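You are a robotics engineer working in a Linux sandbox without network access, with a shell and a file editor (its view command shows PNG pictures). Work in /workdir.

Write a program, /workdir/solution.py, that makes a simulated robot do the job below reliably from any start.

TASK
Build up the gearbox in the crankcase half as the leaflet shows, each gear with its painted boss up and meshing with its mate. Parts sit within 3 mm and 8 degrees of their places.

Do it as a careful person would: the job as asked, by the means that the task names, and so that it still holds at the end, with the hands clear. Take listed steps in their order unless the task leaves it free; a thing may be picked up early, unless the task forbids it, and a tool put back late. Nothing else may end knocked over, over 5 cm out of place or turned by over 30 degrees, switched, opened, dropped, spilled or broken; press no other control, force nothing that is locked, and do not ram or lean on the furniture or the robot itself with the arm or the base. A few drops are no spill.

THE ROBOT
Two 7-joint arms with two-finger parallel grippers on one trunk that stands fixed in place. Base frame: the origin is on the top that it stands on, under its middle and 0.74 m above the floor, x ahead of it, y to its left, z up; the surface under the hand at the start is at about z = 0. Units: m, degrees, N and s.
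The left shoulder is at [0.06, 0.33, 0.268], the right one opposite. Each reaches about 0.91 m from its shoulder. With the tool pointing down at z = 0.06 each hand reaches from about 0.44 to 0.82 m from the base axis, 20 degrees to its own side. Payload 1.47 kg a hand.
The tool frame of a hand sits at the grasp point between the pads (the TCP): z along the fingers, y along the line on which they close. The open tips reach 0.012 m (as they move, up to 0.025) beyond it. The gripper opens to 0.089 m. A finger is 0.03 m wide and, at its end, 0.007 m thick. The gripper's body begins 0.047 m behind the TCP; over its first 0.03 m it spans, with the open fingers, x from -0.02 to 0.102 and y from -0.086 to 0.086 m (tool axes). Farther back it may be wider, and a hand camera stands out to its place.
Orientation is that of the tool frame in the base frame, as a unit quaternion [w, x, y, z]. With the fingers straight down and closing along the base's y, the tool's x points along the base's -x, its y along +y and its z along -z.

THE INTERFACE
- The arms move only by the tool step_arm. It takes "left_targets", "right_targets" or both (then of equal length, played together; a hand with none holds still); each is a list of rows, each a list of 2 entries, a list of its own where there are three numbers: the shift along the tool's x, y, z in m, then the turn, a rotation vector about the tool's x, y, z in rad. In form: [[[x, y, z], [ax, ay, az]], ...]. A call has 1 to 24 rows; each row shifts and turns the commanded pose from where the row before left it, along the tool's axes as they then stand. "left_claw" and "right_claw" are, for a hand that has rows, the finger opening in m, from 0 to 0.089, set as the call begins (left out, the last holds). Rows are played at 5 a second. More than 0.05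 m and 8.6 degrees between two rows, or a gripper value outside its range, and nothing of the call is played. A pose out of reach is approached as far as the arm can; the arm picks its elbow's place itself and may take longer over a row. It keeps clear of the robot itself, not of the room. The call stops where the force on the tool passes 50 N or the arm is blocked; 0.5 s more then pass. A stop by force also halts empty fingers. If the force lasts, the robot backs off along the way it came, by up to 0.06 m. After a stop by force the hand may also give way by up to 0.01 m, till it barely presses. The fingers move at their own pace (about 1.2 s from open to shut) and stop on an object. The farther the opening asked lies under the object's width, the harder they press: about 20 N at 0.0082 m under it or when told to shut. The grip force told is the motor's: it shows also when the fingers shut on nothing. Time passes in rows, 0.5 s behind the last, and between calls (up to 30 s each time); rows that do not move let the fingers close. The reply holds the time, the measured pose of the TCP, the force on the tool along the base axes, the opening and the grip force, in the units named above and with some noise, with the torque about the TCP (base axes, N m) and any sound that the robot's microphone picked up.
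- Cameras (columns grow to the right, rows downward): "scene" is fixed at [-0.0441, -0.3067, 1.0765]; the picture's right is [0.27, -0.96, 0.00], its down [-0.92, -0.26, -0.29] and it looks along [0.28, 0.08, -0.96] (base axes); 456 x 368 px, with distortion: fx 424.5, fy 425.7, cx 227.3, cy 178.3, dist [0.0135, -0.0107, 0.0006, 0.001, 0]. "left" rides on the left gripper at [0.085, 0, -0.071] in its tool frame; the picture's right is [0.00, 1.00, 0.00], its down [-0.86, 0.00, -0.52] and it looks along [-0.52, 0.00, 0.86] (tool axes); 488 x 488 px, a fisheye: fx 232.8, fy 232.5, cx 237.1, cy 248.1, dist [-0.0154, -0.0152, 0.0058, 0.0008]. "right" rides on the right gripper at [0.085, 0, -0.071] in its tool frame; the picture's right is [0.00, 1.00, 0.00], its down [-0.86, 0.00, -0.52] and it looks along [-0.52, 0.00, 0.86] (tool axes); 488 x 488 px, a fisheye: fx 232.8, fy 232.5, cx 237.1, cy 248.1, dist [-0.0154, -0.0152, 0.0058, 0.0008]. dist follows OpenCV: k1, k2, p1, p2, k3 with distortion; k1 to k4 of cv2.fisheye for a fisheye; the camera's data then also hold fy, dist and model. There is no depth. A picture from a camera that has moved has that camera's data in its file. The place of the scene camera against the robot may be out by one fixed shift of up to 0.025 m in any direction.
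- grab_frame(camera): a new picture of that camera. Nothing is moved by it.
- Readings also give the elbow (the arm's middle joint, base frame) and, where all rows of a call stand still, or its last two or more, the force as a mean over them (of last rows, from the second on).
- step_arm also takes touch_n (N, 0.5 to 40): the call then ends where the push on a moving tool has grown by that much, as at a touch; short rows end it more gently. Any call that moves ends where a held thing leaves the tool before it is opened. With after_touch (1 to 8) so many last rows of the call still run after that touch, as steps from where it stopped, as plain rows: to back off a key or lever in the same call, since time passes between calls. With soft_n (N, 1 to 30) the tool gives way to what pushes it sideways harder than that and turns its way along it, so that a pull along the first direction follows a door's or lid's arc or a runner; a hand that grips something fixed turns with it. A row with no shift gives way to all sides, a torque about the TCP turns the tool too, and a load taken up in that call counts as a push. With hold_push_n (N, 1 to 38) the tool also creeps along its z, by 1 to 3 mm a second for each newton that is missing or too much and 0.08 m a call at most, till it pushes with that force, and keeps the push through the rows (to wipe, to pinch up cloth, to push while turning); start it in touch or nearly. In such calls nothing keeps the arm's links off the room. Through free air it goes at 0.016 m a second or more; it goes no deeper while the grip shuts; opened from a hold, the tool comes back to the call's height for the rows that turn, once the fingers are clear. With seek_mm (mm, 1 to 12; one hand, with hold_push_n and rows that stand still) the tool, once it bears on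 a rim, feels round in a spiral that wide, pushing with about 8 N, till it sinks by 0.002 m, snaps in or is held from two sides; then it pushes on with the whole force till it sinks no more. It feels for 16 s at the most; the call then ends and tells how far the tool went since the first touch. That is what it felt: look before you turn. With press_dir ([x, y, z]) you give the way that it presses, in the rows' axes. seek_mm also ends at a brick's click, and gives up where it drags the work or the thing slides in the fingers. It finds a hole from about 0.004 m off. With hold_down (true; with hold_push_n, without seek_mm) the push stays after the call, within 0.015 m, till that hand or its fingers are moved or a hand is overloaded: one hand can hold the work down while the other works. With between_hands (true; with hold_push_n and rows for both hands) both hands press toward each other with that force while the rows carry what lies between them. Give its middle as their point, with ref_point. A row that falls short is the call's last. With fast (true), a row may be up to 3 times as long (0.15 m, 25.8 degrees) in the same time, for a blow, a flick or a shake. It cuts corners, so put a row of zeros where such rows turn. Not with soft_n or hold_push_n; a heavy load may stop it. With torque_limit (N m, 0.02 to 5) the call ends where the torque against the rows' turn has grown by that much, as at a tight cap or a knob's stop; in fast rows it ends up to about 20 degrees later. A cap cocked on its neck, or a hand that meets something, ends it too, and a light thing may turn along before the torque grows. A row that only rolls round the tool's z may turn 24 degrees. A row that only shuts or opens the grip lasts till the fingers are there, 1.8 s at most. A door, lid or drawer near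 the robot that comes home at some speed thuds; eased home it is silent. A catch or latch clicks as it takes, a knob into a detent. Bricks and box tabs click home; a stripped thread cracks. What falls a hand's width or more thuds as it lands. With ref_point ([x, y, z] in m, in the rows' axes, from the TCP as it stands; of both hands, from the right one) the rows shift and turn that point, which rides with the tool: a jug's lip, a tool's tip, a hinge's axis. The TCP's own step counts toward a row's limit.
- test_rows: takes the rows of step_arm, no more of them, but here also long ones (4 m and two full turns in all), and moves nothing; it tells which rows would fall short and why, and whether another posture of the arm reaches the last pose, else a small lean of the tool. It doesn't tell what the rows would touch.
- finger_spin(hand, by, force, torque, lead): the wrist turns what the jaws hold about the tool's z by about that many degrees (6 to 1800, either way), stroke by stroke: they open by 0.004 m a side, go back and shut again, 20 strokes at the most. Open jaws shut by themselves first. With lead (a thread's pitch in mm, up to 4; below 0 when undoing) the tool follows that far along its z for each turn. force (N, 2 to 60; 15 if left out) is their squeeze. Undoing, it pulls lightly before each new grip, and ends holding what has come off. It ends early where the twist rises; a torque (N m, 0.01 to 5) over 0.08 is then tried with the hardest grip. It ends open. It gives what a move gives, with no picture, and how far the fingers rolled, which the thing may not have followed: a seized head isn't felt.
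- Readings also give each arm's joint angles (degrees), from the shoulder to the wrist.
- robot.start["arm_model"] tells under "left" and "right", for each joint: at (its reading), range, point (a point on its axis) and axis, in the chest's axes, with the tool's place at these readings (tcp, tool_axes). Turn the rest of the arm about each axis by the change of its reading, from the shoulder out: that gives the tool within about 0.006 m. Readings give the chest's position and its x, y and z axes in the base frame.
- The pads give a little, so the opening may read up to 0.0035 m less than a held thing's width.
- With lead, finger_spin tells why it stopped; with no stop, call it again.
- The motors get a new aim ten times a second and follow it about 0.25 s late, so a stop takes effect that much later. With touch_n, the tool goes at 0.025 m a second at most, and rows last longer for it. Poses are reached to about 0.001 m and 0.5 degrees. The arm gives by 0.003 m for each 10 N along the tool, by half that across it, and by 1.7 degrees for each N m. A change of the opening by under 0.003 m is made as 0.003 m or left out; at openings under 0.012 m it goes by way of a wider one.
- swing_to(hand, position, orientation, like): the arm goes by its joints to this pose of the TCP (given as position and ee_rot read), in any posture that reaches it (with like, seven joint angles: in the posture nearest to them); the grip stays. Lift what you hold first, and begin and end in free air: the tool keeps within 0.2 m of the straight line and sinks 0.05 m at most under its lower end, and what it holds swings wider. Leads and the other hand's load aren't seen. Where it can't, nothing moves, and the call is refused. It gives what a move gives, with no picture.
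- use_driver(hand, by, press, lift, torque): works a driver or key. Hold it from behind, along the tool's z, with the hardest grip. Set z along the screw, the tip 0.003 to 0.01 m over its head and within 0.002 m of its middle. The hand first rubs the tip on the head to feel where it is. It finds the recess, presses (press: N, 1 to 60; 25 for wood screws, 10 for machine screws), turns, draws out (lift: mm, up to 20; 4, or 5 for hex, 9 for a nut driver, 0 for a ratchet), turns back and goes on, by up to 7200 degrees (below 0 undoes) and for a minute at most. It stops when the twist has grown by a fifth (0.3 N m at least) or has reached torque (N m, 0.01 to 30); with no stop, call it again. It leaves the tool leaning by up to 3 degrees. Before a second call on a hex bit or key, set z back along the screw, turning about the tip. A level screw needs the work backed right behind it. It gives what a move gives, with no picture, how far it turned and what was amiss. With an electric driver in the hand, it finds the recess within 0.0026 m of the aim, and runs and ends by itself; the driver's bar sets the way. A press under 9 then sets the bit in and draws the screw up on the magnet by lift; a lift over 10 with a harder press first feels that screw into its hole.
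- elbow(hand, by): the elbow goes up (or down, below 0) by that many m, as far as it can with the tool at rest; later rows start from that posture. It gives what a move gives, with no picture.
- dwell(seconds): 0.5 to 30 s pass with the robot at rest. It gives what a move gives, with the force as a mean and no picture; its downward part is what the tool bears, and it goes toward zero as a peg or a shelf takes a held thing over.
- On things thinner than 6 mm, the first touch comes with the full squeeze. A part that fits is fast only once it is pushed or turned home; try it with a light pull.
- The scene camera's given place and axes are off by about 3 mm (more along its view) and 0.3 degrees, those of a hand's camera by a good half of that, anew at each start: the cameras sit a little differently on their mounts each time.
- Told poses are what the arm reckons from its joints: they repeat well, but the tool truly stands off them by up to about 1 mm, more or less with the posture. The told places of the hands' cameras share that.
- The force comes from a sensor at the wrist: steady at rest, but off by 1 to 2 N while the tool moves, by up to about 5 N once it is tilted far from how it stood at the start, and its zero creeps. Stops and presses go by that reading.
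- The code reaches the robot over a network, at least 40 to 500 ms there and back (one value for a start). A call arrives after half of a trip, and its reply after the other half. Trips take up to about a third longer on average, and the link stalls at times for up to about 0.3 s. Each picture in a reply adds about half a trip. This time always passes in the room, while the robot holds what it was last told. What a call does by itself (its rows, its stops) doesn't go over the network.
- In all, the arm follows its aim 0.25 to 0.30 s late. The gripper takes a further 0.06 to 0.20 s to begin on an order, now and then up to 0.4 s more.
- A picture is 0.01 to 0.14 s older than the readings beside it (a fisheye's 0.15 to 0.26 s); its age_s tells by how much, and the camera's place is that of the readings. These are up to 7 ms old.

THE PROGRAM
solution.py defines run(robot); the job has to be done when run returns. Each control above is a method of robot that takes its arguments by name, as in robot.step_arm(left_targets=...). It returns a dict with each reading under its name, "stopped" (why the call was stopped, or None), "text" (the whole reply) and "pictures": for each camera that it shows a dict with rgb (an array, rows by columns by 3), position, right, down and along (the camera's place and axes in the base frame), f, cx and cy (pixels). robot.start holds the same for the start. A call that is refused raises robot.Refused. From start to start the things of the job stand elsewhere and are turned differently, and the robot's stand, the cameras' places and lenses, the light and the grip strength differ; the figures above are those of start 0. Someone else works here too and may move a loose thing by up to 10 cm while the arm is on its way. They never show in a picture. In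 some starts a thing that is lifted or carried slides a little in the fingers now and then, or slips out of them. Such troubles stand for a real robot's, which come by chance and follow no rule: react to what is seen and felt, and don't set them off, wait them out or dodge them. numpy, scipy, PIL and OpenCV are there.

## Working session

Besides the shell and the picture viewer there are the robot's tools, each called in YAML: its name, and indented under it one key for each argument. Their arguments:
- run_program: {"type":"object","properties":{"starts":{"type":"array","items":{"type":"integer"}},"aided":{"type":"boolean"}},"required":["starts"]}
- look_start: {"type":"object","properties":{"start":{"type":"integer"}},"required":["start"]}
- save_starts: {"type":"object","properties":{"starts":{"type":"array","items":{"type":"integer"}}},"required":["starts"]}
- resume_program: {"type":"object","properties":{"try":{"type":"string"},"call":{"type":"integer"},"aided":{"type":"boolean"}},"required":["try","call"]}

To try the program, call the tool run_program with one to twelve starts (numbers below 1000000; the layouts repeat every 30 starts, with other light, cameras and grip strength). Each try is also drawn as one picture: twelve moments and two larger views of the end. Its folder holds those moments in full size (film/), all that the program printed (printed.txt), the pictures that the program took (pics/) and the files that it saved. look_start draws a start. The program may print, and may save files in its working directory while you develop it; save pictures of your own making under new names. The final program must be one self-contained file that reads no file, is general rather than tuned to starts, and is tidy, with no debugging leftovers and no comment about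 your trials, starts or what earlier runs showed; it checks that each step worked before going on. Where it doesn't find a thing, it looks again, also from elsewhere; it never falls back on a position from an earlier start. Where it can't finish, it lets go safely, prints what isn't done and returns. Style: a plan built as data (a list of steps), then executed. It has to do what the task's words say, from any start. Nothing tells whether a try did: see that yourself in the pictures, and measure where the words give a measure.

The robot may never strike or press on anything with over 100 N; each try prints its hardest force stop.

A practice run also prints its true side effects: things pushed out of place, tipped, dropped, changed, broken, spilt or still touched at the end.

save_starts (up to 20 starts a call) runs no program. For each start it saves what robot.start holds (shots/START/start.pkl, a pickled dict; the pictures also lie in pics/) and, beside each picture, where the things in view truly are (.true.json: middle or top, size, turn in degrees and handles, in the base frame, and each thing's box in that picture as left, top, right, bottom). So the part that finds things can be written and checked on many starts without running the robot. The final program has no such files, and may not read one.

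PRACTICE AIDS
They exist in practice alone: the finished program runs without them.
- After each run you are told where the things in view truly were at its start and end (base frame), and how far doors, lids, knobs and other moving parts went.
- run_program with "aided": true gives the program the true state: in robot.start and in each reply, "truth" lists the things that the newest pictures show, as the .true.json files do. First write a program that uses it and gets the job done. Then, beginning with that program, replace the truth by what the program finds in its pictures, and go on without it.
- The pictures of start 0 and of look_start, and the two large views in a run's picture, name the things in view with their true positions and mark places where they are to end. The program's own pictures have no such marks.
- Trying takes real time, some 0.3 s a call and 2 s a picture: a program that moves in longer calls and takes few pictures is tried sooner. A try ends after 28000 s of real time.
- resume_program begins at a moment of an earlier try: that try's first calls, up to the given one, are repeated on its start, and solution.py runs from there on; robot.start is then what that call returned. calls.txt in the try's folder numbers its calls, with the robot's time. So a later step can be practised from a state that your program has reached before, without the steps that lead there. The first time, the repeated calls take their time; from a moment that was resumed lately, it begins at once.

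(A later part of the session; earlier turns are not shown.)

```bash
cd /workdir && cat src/20_fit.py src/25_case.py src/30_shapes.py
```

```text
# ---------------------------------------------------------------- fitting edges

@dataclass(eq=False)
class Edges:
    """Points on edges, with the edges' directions. Polarity is 1 where the left side is the brighter, 0 if unknown."""
    points: np.ndarray
    tangents: np.ndarray
    polarity: np.ndarray

    def placed(self, pose):
        return Edges(pose(self.points), self.tangents @ pose.axes.T, self.polarity)

    def only(self, kept):
        return Edges(self.points[kept], self.tangents[kept], self.polarity[kept])


def joined(pieces):
    return Edges(*(np.concatenate([getattr(piece, name) for piece in pieces])
                   for name in ("points", "tangents", "polarity")))


def arc(centre, radius, polarity=0, first=0, last=360, pitch=2.0):
    count = max(6, int(np.radians(last - first) * radius / pitch))
    angles = np.radians(first + (last - first) * (np.arange(count) + 0.5) / count)
    outward = np.stack([np.cos(angles), np.sin(angles), 0 * angles], 1)
    return Edges(centre + radius * outward, np.cross(UP, outward), np.full(count, polarity))


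def line(a, b, polarity=0, pitch=2.0):
    count = max(1, int(norm(b - a) / pitch))
    share = (np.arange(count)[:, None] + 0.5) / count
    return Edges(a + share * (b - a), np.tile(unit(b - a), (count, 1)), np.full(count, polarity))


def polygon(corners, polarity=0, pitch=2.0):
    return joined([line(a, b, polarity, pitch) for a, b in zip(corners, np.roll(corners, -1, 0))])


def sample(image, pixels):
    """An image's values at an array of pixel places of any shape."""
    flat = pixels.reshape(-1, 2).astype(np.float32)
    padded = np.zeros((len(flat) // 512 + 1, 512, 2), np.float32)
    padded.reshape(-1, 2)[:len(flat)] = flat
    values = cv2.remap(image, padded, None, cv2.INTER_LINEAR)
    return values.reshape(-1, *image.shape[2:])[:len(flat)].reshape(pixels.shape[:-1] + image.shape[2:])


def seek_edges(view, edges, reach):
    """Seeks each edge in the picture, within a reach in pixels.

    Gives how far off it is found, how fast a shift of its point would make up for that, and how clear it is.
    """
    pixels = view.project(edges.points)
    along = unit(view.project(edges.points + 0.1 * edges.tangents) - pixels)
    across = np.stack([along[:, 1], -along[:, 0]], 1)
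    steps = np.arange(-reach - 0.75, reach + 0.76, 0.25)
    track = pixels[:, None] + steps[:, None] * across[:, None]
    profile = sum(sample(view.smooth, track + side * along[:, None]) for side in (-1, 0, 1)) / 3
    rise, steps = profile[:, 4:] - profile[:, :-4], steps[2:-2]
    polarity = edges.polarity[:, None]
    strength = np.where(polarity == 0, norm(rise) / np.sqrt(3), np.maximum(rise.mean(2) * polarity, 0))
    before, here, after = strength[:, :-2], strength[:, 1:-1], strength[:, 2:]
    merit = np.sqrt(here) * ((here >= before) & (here > after)) * np.exp(-0.5 * (steps[1:-1] / reach) ** 2)
    best = np.arange(len(pixels)), merit.argmax(1)
    before, here, after = before[best], here[best], after[best]
    offset = steps[1:-1][best[1]] + 0.25 * np.clip(0.5 * (before - after) / (before - 2 * here + after - 1e-9), -1, 1)
    clearness = np.clip((here - 2) / 8, 0, 1) * (merit[best] > 0) * view.shows(pixels)
    slope = np.stack([((view.project(edges.points + 0.1 * axis) - pixels) * across).sum(1) for axis in np.eye(3)], 1)
    return offset, 10 * slope, clearness


def robust_step(slopes, offsets, weights, reach, stiffness, strain):
    """The change of the unknowns that best makes up the offsets, against springs that are strained already."""
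    step = np.zeros(slopes.shape[1])
    for softness in (2, 1, 1, 1):
        weighted = slopes.T * (weights / (1 + (4 * (offsets - slopes @ step) / (reach * softness)) ** 2))
        step = np.linalg.solve(weighted @ slopes + stiffness, weighted @ offsets - stiffness @ strain)
    return step


def rigid_slopes(slope, points, about):
    """Slopes by a body's shift and by its turn about a point."""
    return np.hstack([slope, np.radians(np.cross(points - about, slope))])


# ---------------------------------------------------------------- the crankcase half
# Its frame stands on the bench's surface under the main shaft's seat; the lay shaft's seat lies toward -y.

MAIN_SEAT, LAY_SEAT = vec(0, 0, 56), vec(0, -42, 56)
DRUM_BOSS, KICK_BOSS = vec(60, -18.2, 56), vec(-12, -100.2, 56)
NEAR_LUG, FAR_LUG = vec(-74.4, -108.5, 58), vec(74.2, 87.6, 58)
SLOT = vec(-56, -7, 50)
CRANK_BOSS = vec(-4, 76, 48)
BOLT_LUGS = [vec(x, y, 58) for x, y in ((91.5, 27.35), (93.5, -66.6), (36.5, -129.1), (-58.1, -121.7),
                                        (-85.5, -3.5), (-64.5, 109.4), (11.6, 132.3))]
RIM = np.array([(100, -22), (98, -50), (91, -72), (62, -106), (30, -131), (0, -136), (-30, -133), (-58, -120),
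                (-73, -90), (-80, -50), (-83, 0), (-81, 60), (-75, 90), (-62, 110), (-30, 124), (10, 130), (38, 126),
                (56, 113), (66, 88), (68, 62), (75, 42), (89, 26), (97, 5)], float)
RIM_TOP, WALL, CASE_FLOOR, RIB_TOP = 58, 6, 36, 44
RIBS = np.array([((19, -58, 0), (67, -92, 0)), ((-24, -59, 0), (-73, -72, 0)), ((30, 77, 0), (62, 75, 0)),
                 ((-40, 79, 0), (-72, 76, 0)), ((-1, 25, 0), (-4, 42, 0)), ((-8, -114, 0), (-2, -132, 0))], float)
CASE_POSTS = ([(MAIN_SEAT, 25), (LAY_SEAT, 25), (DRUM_BOSS, 14), (KICK_BOSS, 14), (CRANK_BOSS, 34),
               (NEAR_LUG, 10.6), (FAR_LUG, 10.6)] + [(lug, 7) for lug in BOLT_LUGS])

# As (x, x, y, y, top): the board that the case is fixed on, with the shafts' rack, the washers' rail and the holders
# of the strainer and of the dowels; then the case's stand, the web between its seats and the strainer's pocket.
WOODEN_BLOCKS = [(-180.5, 129, -412, 387, 12), (74, 110.5, 162.5, 363, 35), (-75, -67, 165, 280, 20),
                 (-136, -114, -256, -198, 22), (-138, -114, -367, -287, 20)]
CASE_BLOCKS = [(-75, 75, -134, 111, 20), (-25, 25, -42, 0, 56), (-63, -49, -34, 20, 50)]


RIM_MAP = outline_distance(np.dstack(np.meshgrid(np.arange(-250, 250), np.arange(-250, 250))), RIM).astype(np.float32)


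def rim_distance(points):
    return sample(RIM_MAP, np.clip(points[..., :2] + 250, 0, 499))


def tub_distance(points):
    flat = np.stack([rim_distance(points), points[..., 2]], -1)
    return np.minimum(box_distance(flat, vec(-WALL, 0), vec(0, RIM_TOP)),
                      box_distance(flat, vec(-999, 0), vec(0, CASE_FLOOR)))


def rectangle(centre, half_x, half_y):
    return centre + np.array([(1, 1, 0), (-1, 1, 0), (-1, -1, 0), (1, -1, 0)]) * (half_x, half_y, 0)


def case_edges():
    """The edges of the machined faces, which are brighter than what lies round them."""
    pieces = [arc(MAIN_SEAT, 25, 1, 0, 180), arc(LAY_SEAT, 25, 1, 180, 360),
              line(LAY_SEAT + 25 * EAST, MAIN_SEAT + 25 * EAST, 1),
              line(MAIN_SEAT - 25 * EAST, LAY_SEAT - 25 * EAST, 1),
              polygon(rectangle(SLOT, 7.1, 27.1), 1), polygon(rectangle(SLOT, 2.7, 22.3), -1),
              arc(CRANK_BOSS, 34, 1)]
    for seat in MAIN_SEAT, LAY_SEAT:
        pieces += [arc(seat, 17.7, -1), arc(seat - 6 * UP, 7.5, -1)]
    for boss, bore in (DRUM_BOSS, 6.4), (KICK_BOSS, 7.4):
        pieces += [arc(boss, 14, 1), arc(boss, bore, -1)]
    for lug, radius, bore in [(NEAR_LUG, 10.6, 5.3), (FAR_LUG, 10.6, 5.3)] + [(lug, 7, 2.4) for lug in BOLT_LUGS]:
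        outward = azimuth(lug * (2, 1, 0))
        pieces += [arc(lug, radius, 1, outward - 80, outward + 80), arc(lug, bore, -1)]
    return joined(pieces)


CASE_EDGES = case_edges()


def spot_case(views):
    """Tries the case's edges at every place and turn in front of the robot, on level copies of the pictures."""
    pitch, half = 2.0, 75
    grid = np.stack(np.meshgrid(np.arange(0, 700, pitch), np.arange(-650, 650, pitch), [57.0], indexing="ij"), -1)[:, :, 0]
    slope = 0
    for view in views:
        pixels = view.project(grid)
        level = cv2.GaussianBlur(sample(view.smooth.mean(2), pixels), (0, 0), 1)
        rise = np.stack(np.gradient(level), -1)
        slope = slope + rise / (norm(rise)[..., None] + 3) * view.shows(pixels)[..., None]
    slope = cv2.GaussianBlur(slope.astype(np.float32), (0, 0), 0.7)
    found = []
    for angle in range(0, 360, 2):
        edges = CASE_EDGES.placed(Pose(np.zeros(3), turn(UP, angle)))
        pattern = np.zeros((2 * half + 1, 2 * half + 1, 2), np.float32)
        cells = tuple(np.round(edges.points[:, :2] / pitch + half).astype(int).T)
        pattern[cells] = np.cross(UP, edges.tangents)[:, :2] * edges.polarity[:, None]
        match = cv2.matchTemplate(slope, pattern, cv2.TM_CCORR)
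        row, column = np.unravel_index(match.argmax(), match.shape)
        found.append((match.max() / len(edges.points), angle, row + half, column + half))
    score, angle, row, column = max(found)
    return Pose(grid[row, column] * (1, 1, 0), turn(UP, angle)), score


def fit_case(case, views, mount, mount_spread, reaches=(5, 3, 2, 1.5, 1.5)):
    """Fits the case's pose and a camera's mount to pictures. Also gives the share of the edges that agree."""
    stiffness = np.diag(np.concatenate([vec(20, 20, 0.01, 0.001, 0.001, 20), np.repeat(mount_spread, 3)]) ** -2)
    given, mount = mount, mount.copy()
    for reach in reaches:
        edges, rows = CASE_EDGES.placed(case), []
        for view in views:
            view = view.mounted(mount)
            offset, slope, clearness = seek_edges(view, edges, reach)
            by_camera = -rigid_slopes(slope, edges.points, view.pose.at).reshape(-1, 3) @ view.pose.axes
            rows.append((np.hstack([rigid_slopes(slope, edges.points, case.at), by_camera.reshape(-1, 6)]),
                         offset, clearness))
        slopes, offsets, weights = map(np.concatenate, zip(*rows))
        step = robust_step(slopes, offsets, weights, reach, stiffness, np.concatenate([np.zeros(6), (mount - given)[:6]]))
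        case = Pose(case.at + step[:3] * (1, 1, 0), turn(UP, step[5]) @ case.axes)
        mount[:6] += step[6:]
    return case, mount, np.mean(weights * (abs(offsets) < 0.6))


def white_of(case, views):
    """A camera's colour cast, from the case's bare faces."""
    faces = case(joined([arc(MAIN_SEAT, 21.5, 0, 0, 180), arc(LAY_SEAT, 21.5, 0, 180, 360),
                         arc(DRUM_BOSS, 10), arc(KICK_BOSS, 10.5)]).points)
    colour = np.median(np.concatenate([sample(view.smooth, view.project(faces)) for view in views]), 0)
    return colour / colour.mean()


# ---------------------------------------------------------------- the parts' shapes
# A part's frame has its origin in the middle of its foot, and z along its axis.

MODULE = 1.75
SIDEWAYS = Pose(np.zeros(3), turn(UP, 90))


class Shape:
    """What a part looks like: its edges, points in layers from its core to its surround, and whence each is seen.

    It can be pinched at its waists: each is a frame whose y is the line of closing, a width, and the two corners of
    where the pads may bear. Its spins are the turns about its axis that leave it the same.
    """
    teeth = 0

    def prepare(self, edges, directions):
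        self.edges, self.directions = edges, directions
        cloud = np.random.default_rng(0).uniform(self.low - 8, self.high + 8, (50000, 3))
        depth = self.distance(cloud)
        skin = cloud[(depth > -1.5) & (depth < -0.5)]
        self.skin = skin[self.tint(skin) >= 0][:300]
        self.skin_tint = self.tint(self.skin)
        self.halo = cloud[(depth > 2) & (depth < 4)][:300]
        self.core = cloud[depth < max(-4.5, 0.6 * depth.min())][:60]
        self.bulk = cloud[depth < 0, 2].mean()
        self.reversible = self.distance(self.skin * (1, 1, -1) + self.height * UP).max() < 0
        self.surround = cloud[(depth > 5) & (depth < 8)][:200]
        march = np.concatenate([np.arange(0, 10, 0.75), np.arange(10, 100, 2)])[:, None, None]

        def nearest(points, steps):
            return np.array([self.distance(points + steps * way).min(0) for way in directions])

        self.edge_seen = (nearest(edges.points, march[1:]) > -0.25) & (abs(directions @ edges.tangents.T) < 0.97)
        self.skin_seen = nearest(self.skin, march[4:]) > 0.3
        self.halo_seen = np.minimum(nearest(self.halo, march), nearest(self.halo, -march)) > 1.5


class Turned(Shape):
    """A part made on a lathe: sections (low, high, radius, tint) and painted rings (height, inner, outer, tint).

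    One section may be rough, with teeth or a spring in place of clean edges. A chamfer is (depth, width).
    """
    round, spins = True, range(0, 360, 10)

    def __init__(self, sections, bore=0.0, rings=(), rough=None, teeth=0, chamfer=(0, 0)):
        self.sections, self.bore, self.rings, self.teeth = sections, bore, rings, teeth
        self.height = sections[-1][1]
        self.radius = max(section[2] for section in sections)
        self.low, self.high = vec(-self.radius, -self.radius, 0), vec(self.radius, self.radius, self.height)
        self.rough = None if rough is None else sections[rough]
        self.waists = [(SIDEWAYS, 2 * radius, low * UP, high * UP) for low, high, radius, _ in sections]
        self.waists += [(SIDEWAYS.shifted((radius + bore) / 2 * EAST), radius - bore, low * UP, high * UP)
                        for low, high, radius, _ in sections if bore]
        if self.height <= 20:
            end = sections[-1][2] - chamfer[1]
            self.waists += [(Pose(self.height / 2 * UP, turn(EAST, 90)), self.height, vec(0, 0, 0), end * UP)]
        pitch = 1.0 if self.radius < 6 else 2.0
        plain = [section for section in sections if section is not self.rough]
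        depth, width = chamfer
        circles = {(np.clip(z, depth, self.height - depth), round(radius)): radius
                   for low, high, radius, _ in plain for z in (low, high)}
        if width:
            circles |= {(0, 0): sections[0][2] - width, (self.height, 0): sections[-1][2] - width}
        circles |= {(z, round(radius)): radius for z, inner, outer, _ in rings for radius in (inner, outer)}
        circles |= {(z, 0): bore for z in (0, self.height) if bore}
        pieces = [arc(z * UP, radius, pitch=pitch) for (z, _), radius in circles.items()]
        pieces += [line(vec(0, side * radius, low), vec(0, side * radius, high), pitch=pitch)
                   for low, high, radius, _ in plain for side in (-1, 1) if high - low > 3]
        slants = np.radians(np.arange(3, 180, 6))
        self.prepare(joined(pieces), np.stack([np.sin(slants), 0 * slants, np.cos(slants)], 1))

    def distance(self, points):
        flat = np.stack([np.hypot(points[..., 0], points[..., 1]), points[..., 2]], -1)
        return np.min([box_distance(flat, vec(self.bore or -radius, low), vec(radius, high))
                       for low, high, radius, _ in self.sections], 0)

    def lowest(self, axes):
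        """How far above the foot the lowest point lies, in an attitude."""
        level = np.hypot(*axes[2, :2])
        return min(z * axes[2, 2] - radius * level for low, high, radius, _ in self.sections for z in (low, high))

    def tint(self, points):
        """The tint at points of the skin; none (-1) in the bore, among the teeth and where paint ends."""
        radial, height = norm(points[:, :2]), points[:, 2]
        tints = np.full(len(points), GREY)
        for low, high, _, tint in self.sections:
            tints[(height > low) & (height < high)] = tint
        for z, inner, outer, tint in self.rings:
            tints[(abs(height - z) < 3.5) & (radial > inner - 1) & (radial < outer + 2)] = -1
            tints[(abs(height - z) < 1.6) & (radial > inner + 0.5) & (radial < outer - 0.5)] = tint
        in_bore = (radial < self.bore + 1.5) & (abs(height - self.height / 2) < self.height / 2 - 1.5) & (self.bore > 0)
        return np.where(in_bore | (radial > self.radius - 3) & (self.teeth > 0), -1, tints)

    @staticmethod
    def facing(axes, toward):
        """The same axis, with x turned toward a direction."""
        side = unit(np.cross(axes[..., 2], toward + 1e-6))
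        return np.stack([np.cross(side, axes[..., 2]), side, axes[..., 2]], -1)


class Plate(Shape):
    """A flat frame, long along x and thin along y, round a window of brass gauze."""
    round, spins = False, (0, 180)

    def __init__(self, length, thickness, height, border):
        self.height, self.radius, self.border = height, length / 2, border
        self.low, self.high = vec(-length / 2, -thickness / 2, 0), vec(length / 2, thickness / 2, height)
        corners = corners_of(self.low, self.high)
        frames = [Pose(height / 2 * UP, axes) for axes in (SIDEWAYS.axes, np.eye(3), turn(EAST, 90))]
        halves = [abs(frame.local(self.high)) for frame in frames]
        self.waists = [(frame, 2 * half[1], -half * (1, 0, 1), half * (1, 0, 1)) for frame, half in zip(frames, halves)]
        pieces = [line(a, b) for a, b in itertools.combinations(corners, 2) if np.sum(a != b) == 1]
        ways = np.array([way for way in itertools.product((-1, -0.3, 0.3, 1), repeat=3) if 1 in np.abs(way)])
        self.prepare(joined(pieces), unit(ways))

    def distance(self, points):
        return box_distance(points, self.low, self.high)

    def lowest(self, axes):
        return (corners_of(self.low, self.high) @ axes[2]).min()

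    def tint(self, points):
        return np.where(box_distance(points[:, ::2], self.low[::2], self.high[::2]) < -self.border, YELLOW, GREY)

    @staticmethod
    def facing(axes, toward):
        return axes


def gear(teeth, paint):
    tip = MODULE * (teeth / 2 + 1)
    ring = [(8.5, 12, min(16.6, tip - 4.5), paint)] if teeth > 17 else []
    return Turned([(0, 8.5, tip, GREY), (8.5, 12, 12, GREY), (12, 16.2, 12.2, paint)], 7.7, ring, 0, teeth)


BEARING = Turned([(0, 11, 17.2, GREY)], 7.6, [(z, 10.5, 14.5, ORANGE) for z in (0, 11)])
MAIN_SHAFT = Turned([(0, 23, 7.3, GREY), (23, 33, 14, GREY), (33, 40.5, 10, GREY), (40.5, 103.3, 7.3, GREY)],
                    rough=1, teeth=14, chamfer=(1.3, 1.3))
LAY_SHAFT = Turned([(0, 23, 7.3, GREY), (23, 25, 9.7, GREY), (25, 103.3, 7.3, GREY)], chamfer=(1.3, 1.3))
WASHER = Turned([(0, 2, 13.4, GREY)], 7.9)
DRUM = Turned([(0, 18, 6, GREY), (18, 80, 17.1, GREY), (80, 92.3, 5.8, GREY)], chamfer=(0.8, 0.8))
SPINDLE = Turned([(0, 17.5, 6.8, GREY), (17.5, 22.5, 13.5, YELLOW), (22.5, 46, 12.4, GREY), (46, 50.3, 14, YELLOW),
                  (50.3, 88.4, 6.8, GREY)], rough=2, chamfer=(0.8, 0.8))
DOWEL = Turned([(0, 20, 5, GREY)], chamfer=(0.8, 2))
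STRAINER = Plate(44, 5, 34, 4)
```

```bash
cd /workdir && cat src/32_room.py src/34_sight.py src/35_find.py
```

```text
# ---------------------------------------------------------------- what stands in the way

MARGIN = 10.0
LEAFLET_SLANT, LEAFLET_TOP, CLUTTER_TOP = 61.5, 275, 90


class Solid:
    """A thing in the room: its frame, the box round it in that frame, and a finer distance if it has one.

    The plain ones are those of the background's tint.
    """

    def __init__(self, pose, low, high, distance=None, plain=False):
        self.pose, self.plain = pose, plain
        self.distance = distance or (lambda points: box_distance(points, low, high))
        corners = pose(corners_of(low, high))
        self.low, self.high = corners.min(0), corners.max(0)

    def as_plain(self):
        solid = copy.copy(self)
        solid.plain = True
        return solid


def prism(flat_distance, top):
    """The distance from an upright body, given the one from its ground plan."""
    return lambda points: box_distance(np.stack([flat_distance(points), points[:, 2]], 1), vec(-999, 0), vec(0, top))


def post(at, radius, top):
    return Solid(Pose(at * (1, 1, 0)), vec(-radius, -radius, 0), vec(radius, radius, top),
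                 prism(lambda points: norm(points[:, :2]) - radius, top))


def fixed_solids(case):
    """The bench, the board with its racks, and the case's floor, wall, bosses and ribs."""
    solids = [Solid(Pose(np.zeros(3)), vec(-2000, -2000, -500), vec(2000, 2000, 0), plain=True)]
    solids += [Solid(case, vec(x0, y0, 0), vec(x1, y1, top), plain=True) for x0, x1, y0, y1, top in WOODEN_BLOCKS]
    solids += [Solid(case, vec(x0, y0, 0), vec(x1, y1, top)) for x0, x1, y0, y1, top in CASE_BLOCKS]
    solids += [post(case(at), radius, at[2]) for at, radius in CASE_POSTS]
    solids += [Solid(case * Pose(a, turn(UP, azimuth(b - a))), vec(0, -1.5, 0), vec(norm(b - a), 1.5, RIB_TOP)) for a, b in RIBS]
    return solids + [Solid(case, vec(-90, -140, 0), vec(105, 135, RIM_TOP), tub_distance)]


def robot_solids(shoulders):
    """The trunk with its foot and its bracket, and each arm's column with its flange."""
    origin = np.zeros(3)
    return ([post(origin, 22, 1100), post(origin, 51, 85), Solid(Pose(origin), vec(-130, -29, 0), vec(68, 29, 105))]
            + [post(at, *size) for at in shoulders for size in ((68, 15), (56, 330))])


def hand_solid(tool, opening):
    boxes = np.array([*hand_boxes(opening), WRIST_BOX])
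    return Solid(tool, boxes[:, 0].min(0), boxes[:, 1].max(0),
                 lambda points: box_distance(points[:, None], boxes[:, 0], boxes[:, 1]).min(1))


def large_thing(case, footprint):
    """What stands on a footprint: behind the case the leaflet, which leans back; elsewhere a bin or the like."""
    points = case.local(footprint)[:, :2]
    rows = np.round(points[:, 1] / 10)
    if points[:, 0].min() > 100 and np.ptp(points[:, 1]) > 300:
        front = np.array([min(points[rows == row], key=lambda point: point[0]) for row in np.unique(rows)[3:-3]])
        skew, foot = np.polyfit(front[:, 1], front[:, 0], 1)
        frame = case * Pose(vec(foot - 2, 0, 0), turn(UP, -np.degrees(np.arctan(skew))))
        across = frame.local(footprint)
        across = across[across[:, 0] < 40, 1]
        low, high = vec(0, across.min() - 3, 0), vec(300, across.max() + 3, LEAFLET_TOP)
        face = turn(NORTH, -LEAFLET_SLANT) @ UP
        return Solid(frame, low, high, lambda local: np.maximum(box_distance(local, low, high), local @ face))
    outline = cv2.boxPoints(cv2.minAreaRect(points.astype(np.float32))).astype(float)[::-1]
    return Solid(case, np.append(outline.min(0) - 12, 0), np.append(outline.max(0) + 12, CLUTTER_TOP),
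                 prism(lambda local: outline_distance(local, outline) - np.minimum(local[:, 2] / 5, 12), CLUTTER_TOP))


def gaps_to(solids, points, margin=MARGIN):
    """How far each set of points stays from each of the solids that are near: sets by solids."""
    columns = np.ascontiguousarray(points.reshape(-1, 3).T)
    low, high = columns.min(1, initial=np.inf) - margin, columns.max(1, initial=-np.inf) + margin
    near = [solid for solid in solids if (solid.low < high).all() and (solid.high > low).all()]
    gaps = np.full((len(near) + 1, len(points)), margin, float)
    for solid, row in zip(near, gaps):
        close = np.flatnonzero(columns[2] < solid.high[2] + margin)
        for values, least, most in zip(columns, solid.low - margin, solid.high + margin):
            close = close[(values[close] > least) & (values[close] < most)]
        np.minimum.at(row, close // points.shape[1], solid.distance(solid.pose.local(columns.T[close])))
    return gaps.T


def gaps_along(solids, points, poses, margin=MARGIN):
    return gaps_to(solids, np.array([pose(points) for pose in poses], np.float32), margin)


def meets(solids, points, directions, length=150):
    """Which rays run into a solid."""
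    rays = points[:, None] + np.arange(2, length, 3.5)[:, None] * unit(directions)[:, None]
    return gaps_to(solids, rays, 0).min(1) < -0.5


def crowding(gaps):
    """A cost that grows as the gaps close, and rules a pose out where one of them is all but shut."""
    return np.where(gaps.min(-1) < 0.7, np.inf, (3 * (1 - gaps / MARGIN) ** 3).sum(-1))


# ---------------------------------------------------------------- matching a part with pictures

CHANCE = np.random.default_rng(1)
UNTOLD = 0.6


def spaced(chosen, count):
    """At most so many of the chosen, evenly spread, as indices."""
    indices = np.flatnonzero(chosen)
    return indices[np.linspace(0, len(indices) - 1, min(count, len(indices))).astype(int)]


class Sight:
    """What a view would show of a part that stands about at a pose, among the solids in the room."""

    def __init__(self, shape, pose, view, solids):
        self.shape, self.view = shape, view
        self.toward = view.pose.at - pose.along(shape.height / 2)
        frame = self.facing(pose)
        row = (shape.directions @ (self.toward @ frame.axes)).argmax()

        def shown(points):
            return view.shows(view.project(frame(points))) & ~meets(solids, frame(points), view.pose.at - frame(points))

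        def on_background(points):
            return ~meets([solid for solid in solids if not solid.plain], frame(points), frame(points) - view.pose.at)

        edges = shape.edges.only(shape.edge_seen[row])
        self.edges = edges.only(shown(edges.points))
        self.share = len(self.edges.points) / len(edges.points)
        skin, halo = spaced(shape.skin_seen[row], 60), spaced(shape.halo_seen[row], 40)
        skin, halo = skin[shown(shape.skin[skin])], halo[shown(shape.halo[halo])]
        self.spots = np.concatenate([shape.skin[skin], shape.halo[halo]])
        self.tints = np.concatenate([shape.skin_tint[skin], np.full(len(halo), BACKGROUND)])
        self.shares = np.repeat([0.35 / max(len(skin), 10), 0.2 / max(len(halo), 10)], [len(skin), len(halo)])
        self.shares *= on_background(self.spots) | ~np.isin(self.tints, (GREY, BACKGROUND))
        if shape.teeth:
            face = shape.rough[int(self.toward @ pose.axis > 0)]
            angles = np.arange(4 * shape.teeth) * 90 / shape.teeth
            self.pitch_circle = (shape.radius - MODULE) * heading(angles) + face * UP
            self.teeth_shown = shown(self.pitch_circle)

    def facing(self, pose):
        return Pose(pose.at, self.shape.facing(pose.axes, self.toward))

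    def rate(self, at, axes, broad=False):
        """How well each of some poses explains the picture, up to 1: by its edges, its tints and its teeth."""
        view, turned = self.view, self.shape.facing(axes, self.toward).transpose(0, 2, 1)

        def pixels(points):
            return view.project(at[:, None] + points @ turned)

        edges = self.edges.only(spaced(np.ones(len(self.edges.points)), 80))
        on_edge = pixels(edges.points)
        run = pixels(edges.points + edges.tangents) - on_edge
        (x, y), lengths = np.moveaxis(unit(run), -1, 0), norm(run[0])
        grain = sample(view.broad_grain if broad else view.grain, on_edge)
        mark = (grain[..., 0] * (y * y - x * x) - grain[..., 1] * 2 * x * y) @ lengths / max(lengths.sum(), 12)
        mark = 0.6 * np.minimum(mark, 0.3 + 0.5 * mark)
        support = (view.tints[view.cells(pixels(self.spots))] * TINT_SUPPORT[self.tints]).sum(-1)
        mark += 0.5 * UNTOLD + (support - UNTOLD) @ self.shares
        if self.shape.teeth:
            shades = sample(view.smooth, pixels(self.pitch_circle))
            ripple = (shades - np.roll(shades, 2, 1)) * self.teeth_shown[:, None]
            ripple /= norm(ripple)[..., None] + 3
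            beat = np.einsum("pkc,k->pc", ripple, 1j ** np.arange(len(self.pitch_circle)))
            mark += 0.5 * (norm(abs(beat)) - 0.25 * self.teeth_shown.sum()) / max(self.teeth_shown.sum(), 60)
        return mark


def sights_of(shape, pose, views, solids, count=5):
    """The part as the nearest views would show it."""
    middle = pose.along(shape.height / 2)
    showing = [view for view in views if view.shows(view.project(middle)) and norm(view.pose.at - middle) < 480]
    showing.sort(key=lambda view: norm(view.pose.at - middle))
    return [Sight(shape, pose, view, solids) for view in showing[:count]]


def rate(sights, poses, broad=False):
    at, axes = np.array([pose.at for pose in poses]), np.array([pose.axes for pose in poses])
    mark = np.average([sight.rate(at, axes, broad) for sight in sights], 0,
                      [(sight.share + 0.01) / norm(sight.toward) for sight in sights])
    return 0.3 + (mark - 0.3) * min(1, max(sight.share for sight in sights) / 0.6)


def jostle(sights, pose, spread, rounds, crowd=60):
    """Improves a pose by trying many near it, round after round. Also gives its rating."""
    spread = np.array(spread, float)
    for _ in range(rounds):
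        middle = pose.along(sights[0].shape.height / 2)
        steps = CHANCE.normal(size=(crowd, 6)) * spread
        steps[0] = 0
        poses = [pose.turned(rotation, middle).shifted(step[:3]) for rotation, step in zip(turn(steps[:, 3:]), steps)]
        best = steps[np.argsort(-rate(sights, poses, spread[0] > 1.8))[:crowd // 10]]
        pose = pose.turned(turn(best[:, 3:].mean(0)), middle).shifted(best[:, :3].mean(0))
        spread = 0.5 * spread + 0.4 * best.std(0)
    return pose, rate(sights, [pose])[0]


def fit_pose(sights, pose, spread, reaches=(3, 2, 1.5, 1.5), axes=np.eye(3)):
    """Fits a part's edges to the pictures, within a spread of shifts and turns. Also gives the share that agree."""
    springs = np.kron(np.eye(2), axes) / spread
    stiffness, strain = springs @ springs.T, np.zeros(6)
    for reach in reaches:
        middle, rows = pose.along(sights[0].shape.height / 2), []
        for sight in sights:
            edges = sight.edges.placed(sight.facing(pose))
            offset, slope, clearness = seek_edges(sight.view, edges, reach)
            rows.append((rigid_slopes(slope, edges.points, middle), offset, clearness))
        slopes, offsets, weights = map(np.concatenate, zip(*rows))
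        step = robust_step(slopes, offsets, weights, reach, stiffness, strain)
        strain += step
        pose = pose.turned(turn(step[3:]), middle).shifted(step[:3])
    return pose, np.sum(weights * (abs(offsets) < 0.6)) / max(len(weights), 20)


# ---------------------------------------------------------------- finding parts

VOXEL = 4.0
LEVELS = (0, 12, 20)
FOUND, SURE = 0.46, 0.6


class Hull:
    """A box of the room in voxels: how surely each one is filled, with which paint, and how surely it is empty.

    Parts are sought in it with their lowest points at some levels.
    """

    def __init__(self, views, low, high, levels=LEVELS):
        self.low, self.levels = low, levels
        self.grid = np.stack(np.meshgrid(*(np.arange(a, b, VOXEL) for a, b in zip(low, high)), indexing="ij"), -1)
        counts = np.zeros(self.grid.shape[:3], np.float32)
        sums = np.zeros(counts.shape + (BACKGROUND + 1,), np.float32)
        for view in views:
            near = np.nonzero(norm(self.grid[:, :, 0] - view.pose.at) < 470)
            cells = view.cells(view.project(self.grid[near]))
            sums[near] += view.tints[cells] * view.free[cells][..., None]
            counts[near] += view.free[cells]
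        shares = np.moveaxis(sums / np.maximum(counts, 2)[..., None], -1, 0)
        filled = shares[:BACKGROUND].sum(0) ** 2
        self.evidence = np.array([filled, *(filled ** 0.3 * shares[1:BACKGROUND] ** 0.7), 1 - filled])

    def footprints(self):
        """Where large things stand."""
        filled = (self.evidence[GREY, :, :, 0] > 0.6).astype(np.uint8)
        labels, count = ndimage.label(cv2.morphologyEx(filled, cv2.MORPH_OPEN, np.ones((9, 9), np.uint8)))
        return [self.grid[labels == label, 0] for label in range(1, count + 1) if np.sum(labels == label) > 400]

    def leave_out(self, solids, margin):
        cells = np.argwhere(self.evidence[GREY] > 0.03)
        inside = gaps_to(solids, self.grid[tuple(cells.T)][:, None], margin).min(1) < margin
        self.evidence[(slice(BACKGROUND), *cells[inside].T)] = 0

    def match(self, shape, axes, level):
        """For a part that rests on a level in one attitude: how well it matches at each place, and its foot's height.

        The upper side counts for more, since low down bare steel mirrors the board.
        """
        foot = level - shape.lowest(axes)
        core = shape.core @ axes.T
        weights = 0.3 + (core[:, 2] - core[:, 2].min()) / np.ptp(core[:, 2])
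        surround = shape.surround @ axes.T
        surround = surround[surround[:, 2] > core[:, 2].mean() - 3][:40]
        painted = spaced(shape.skin_tint != GREY, 30)
        groups = [(core, GREY, weights / weights.sum()), (surround, BACKGROUND, 0.7 / len(surround)),
                  (shape.skin[painted] @ axes.T, shape.skin_tint[painted], 0.5 / max(len(painted), 1))]
        _, rows, columns, layers = self.evidence.shape
        total = np.zeros((rows, columns), np.float32)
        for points, channels, weights in groups:
            cells = np.round((points + (foot - self.low[2]) * UP) / VOXEL).astype(int)
            for i, j, k, channel, weight in np.broadcast(*cells.T, channels, weights):
                layer = self.evidence[channel, max(i, 0):rows + min(i, 0), max(j, 0):columns + min(j, 0),
                                      min(max(k, 0), layers - 1)]
                total[max(-i, 0):rows - max(i, 0), max(-j, 0):columns - max(j, 0)] += np.float32(weight) * layer
        return total, foot

    def guesses(self, shape, attitudes, count):
        """The distinct poses in which a part matches best."""
        found, distinct = [], []
        for axes, level in itertools.product(attitudes, self.levels):
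            total, foot = self.match(shape, axes, level)
            peaks = np.argwhere((total >= cv2.dilate(total, np.ones((5, 5), np.uint8))) & (total > 0.65))
            for i, j in peaks[np.argsort(-total[tuple(peaks.T)])[:count]]:
                found.append((total[i, j], Pose(vec(*self.grid[i, j, 0, :2], foot), axes)))
        for _, pose in sorted(found, key=lambda guess: -guess[0]):
            if len(distinct) < count and not any(
                    norm(pose.along(shape.height / 2) - other.along(shape.height / 2)) < 10
                    and between(pose.axis, other.axis) < 35 for other in distinct):
                distinct.append(pose)
        return distinct


def tipped(slant, count):
    return [turn(heading(side), slant) for side in np.arange(count) * 360 / count]


def attitudes(shape):
    """The ways in which a part may rest: upright, lying, leaning."""
    if not shape.round:
        return [[turn(UP, side) @ turn(EAST, slant) for side in range(0, end, 15)]
                for slant, end in ((0, 180), (90, 360), (60, 360))]
    if shape.height > 2 * shape.radius + 5:
        return [[np.eye(3)], tipped(90, 36) + tipped(180, 1),
                [axes for slant in (20, 35, 48, 60, 72, 82, 105, 130) for axes in tipped(slant, 24)]]
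    return [[np.eye(3)], tipped(28, 8) + tipped(180, 1), tipped(55, 8) + tipped(90, 12) + tipped(150, 8)]


def is_vacant(shape, pose, parts):
    """Whether a part at a pose would fill none of the same room as the known ones."""
    return all(np.mean(other.shape.distance(other.pose.local(pose(shape.skin))) < 0.5) < 0.08
               and np.mean(shape.distance(pose.local(other.pose(other.shape.skin))) < 0.5) < 0.08
               for other in parts if other.pose)


def buried(shape, pose, solids):
    """Whether a part at a pose would be deep inside something tall, such as the leaflet."""
    tall = [solid for solid in solids if solid.high[2] > RIM_TOP + 5]
    return np.mean(gaps_to(tall, pose(shape.skin)[:, None]).min(1) < -8) > 0.3


def play_of(shape):
    """The shifts and turns by which a rough pose may be out."""
    tilt = min(12, 250 / max(shape.height, 2 * shape.radius))
    return vec(2, 2, 2, tilt, tilt, tilt)


def rested(shape, pose, solids, level=None):
    """The nearest pose in which a part stands or lies flat on the bench, the board, the rail or the case."""
    standing = abs(pose.axis[2]) > 0.7
    axis = unit(pose.axis * ((0, 0, 1) if standing else (1, 1, 0)))
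    pose = pose.turned(swing(pose.axis, axis), pose.along(shape.height / 2))
    if not shape.round:
        pose = pose.turned(swing(pose.axes[:, 0], unit(pose.axes[:, 0] * (1, 1, 0))), pose.along(shape.height / 2))
    low = pose.at[2] + shape.lowest(pose.axes)
    levels = LEVELS + (CASE_FLOOR, CRANK_BOSS[2], MAIN_SEAT[2])
    probes = np.array([[vec(*pose.along(shape.height / 2)[:2], level - 2)] for level in levels])
    borne = gaps_to(solids, probes).min(1) < 0
    levels = [level for level, held in zip(levels, borne) if held][int(borne[1]):]
    return pose.shifted(((level or min(levels, key=lambda level: abs(level - low))) - low) * UP)


def polished(shape, pose, views, solids, spread):
    sights = sights_of(shape, pose, views, solids)
    if not sights:
        return pose, 0.0
    pose, _ = jostle(sights, pose, spread, 4)
    fitted, _ = fit_pose(sights, pose, 2 * spread + 0.01)
    scores = rate(sights, [pose, fitted])
    return (fitted if scores[1] > scores[0] - 0.03 else pose), scores.max()


def refined(shape, pose, views, solids):
    """The pose near a rough one that the pictures bear out best, resting flat if they allow it, and its score."""
    flat, flat_score = polished(shape, rested(shape, pose, solids), views, solids, play_of(shape) * (1, 1, 0, 0, 0, 1))
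    apart = between(flat.axis, pose.axis) > 10 or norm(flat.at - pose.at) > 7
    free, free_score = polished(shape, pose if apart else flat, views, solids, play_of(shape))
    if flat_score > free_score - 0.04 or abs(free.axis[2]) > 0.99 and norm(free.at - flat.at) < 3:
        return flat, max(flat_score, free_score - 0.04)
    return free, free_score - 0.04


def end_for_end(shape, pose):
    """The pose turned over, with the part's bulk kept where it is."""
    return pose.turned(turn(pose.axes[:, 1], 180), pose.along(shape.bulk))


def either_way(shape, pose, views, solids):
    """A rough pose refined, or else the same end for end; in doubt a part stands the right way up."""
    ways = [pose] if shape.reversible else [pose, end_for_end(shape, pose)]
    return max((refined(shape, way, views, solids) for way in ways), key=lambda found: found[1] + 0.03 * found[0].axis[2])


def candidates(shape, guesses, views, solids, known, count):
    """The few of some rough poses that the pictures bear out best, refined and scored."""
    tried = []
    for pose in guesses:
        sights = sights_of(shape, pose, views, solids)
        if len(sights) > 1:
            tried.append(jostle(sights, pose, play_of(shape) * (1 if pose.axis[2] == 1 else 2), 4, 50))
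    tried = [trial for trial in tried if not buried(shape, trial[0], solids) and is_vacant(shape, trial[0], known)]
    tried.sort(key=lambda trial: -trial[1])
    return [refined(shape, pose, views, solids) for pose, _ in tried[:count]]


@dataclass(eq=False)
class Part:
    """One of the gearbox' parts. While it is sought, it has a doubtful pose or none, and leads: spots to look at."""
    shape: Shape
    pose: Pose = None
    score: float = 0.0
    sought: bool = True
    leads: list = field(default_factory=list)
    seated: bool = False
    mishaps: Counter = field(default_factory=Counter)

    def lose(self, near):
        self.pose, self.score, self.sought, self.leads = None, 0.0, True, [near]

    @property
    def middle(self):
        return self.pose.along(self.shape.height / 2)

    @property
    def solid(self):
        return Solid(self.pose, self.shape.low, self.shape.high, self.shape.distance)


def locate(parts, hull, views, room, berths):
    """Finds the parts that are sought, trying some berths and their doubtful poses along with the hull's guesses.

    The striking ones come first, as a piece of one can pass for a plain part. Gives the doubtful finds, the best first.
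    """
    offers = [(part.score, part.shape, part.pose) for part in parts if part.sought and part.pose]
    for part in parts:
        part.pose = None if part.sought else part.pose
    stages = [[part for part in parts if part.shape not in (MAIN_SHAFT, LAY_SHAFT, WASHER, DOWEL)],
              [part for part in parts if part.shape in (MAIN_SHAFT, LAY_SHAFT)],
              [part for part in parts if part.shape in (WASHER, DOWEL)]]
    passes = [(0, 5, 0.62), (1, 12, 0.6), (2, 16, 0.56), (0, 16, 0.54), (2, 80, FOUND), (0, 16, FOUND)]
    for stage, (way, tries, bar) in itertools.product(stages, passes):
        known = [part for part in parts if part.pose]
        missing = [part for part in stage if not part.pose]
        if not missing:
            continue
        hull.leave_out([part.solid for part in known], 4)
        solids = room + [part.solid for part in known]
        for shape, count in Counter(part.shape for part in missing).items():
            guesses = hull.guesses(shape, attitudes(shape)[way], tries * count + 2)
            guesses += [pose for owner, pose in berths if owner is shape and not way]
            found = candidates(shape, guesses, views, solids, known, count + way + 1)
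            offers += [(score, shape, pose) for pose, score in found]
        offers.sort(key=lambda offer: -offer[0])
        for score, shape, pose in offers:
            takers = [part for part in missing if part.shape is shape and not part.pose]
            if takers and score > bar and is_vacant(shape, pose, parts):
                takers[0].pose, takers[0].score, takers[0].sought = pose, score, score < SURE
    TRACE("offers", offers)
    return [(shape, pose.along(shape.height / 2)) for _, shape, pose in offers if is_vacant(shape, pose, parts)]
```

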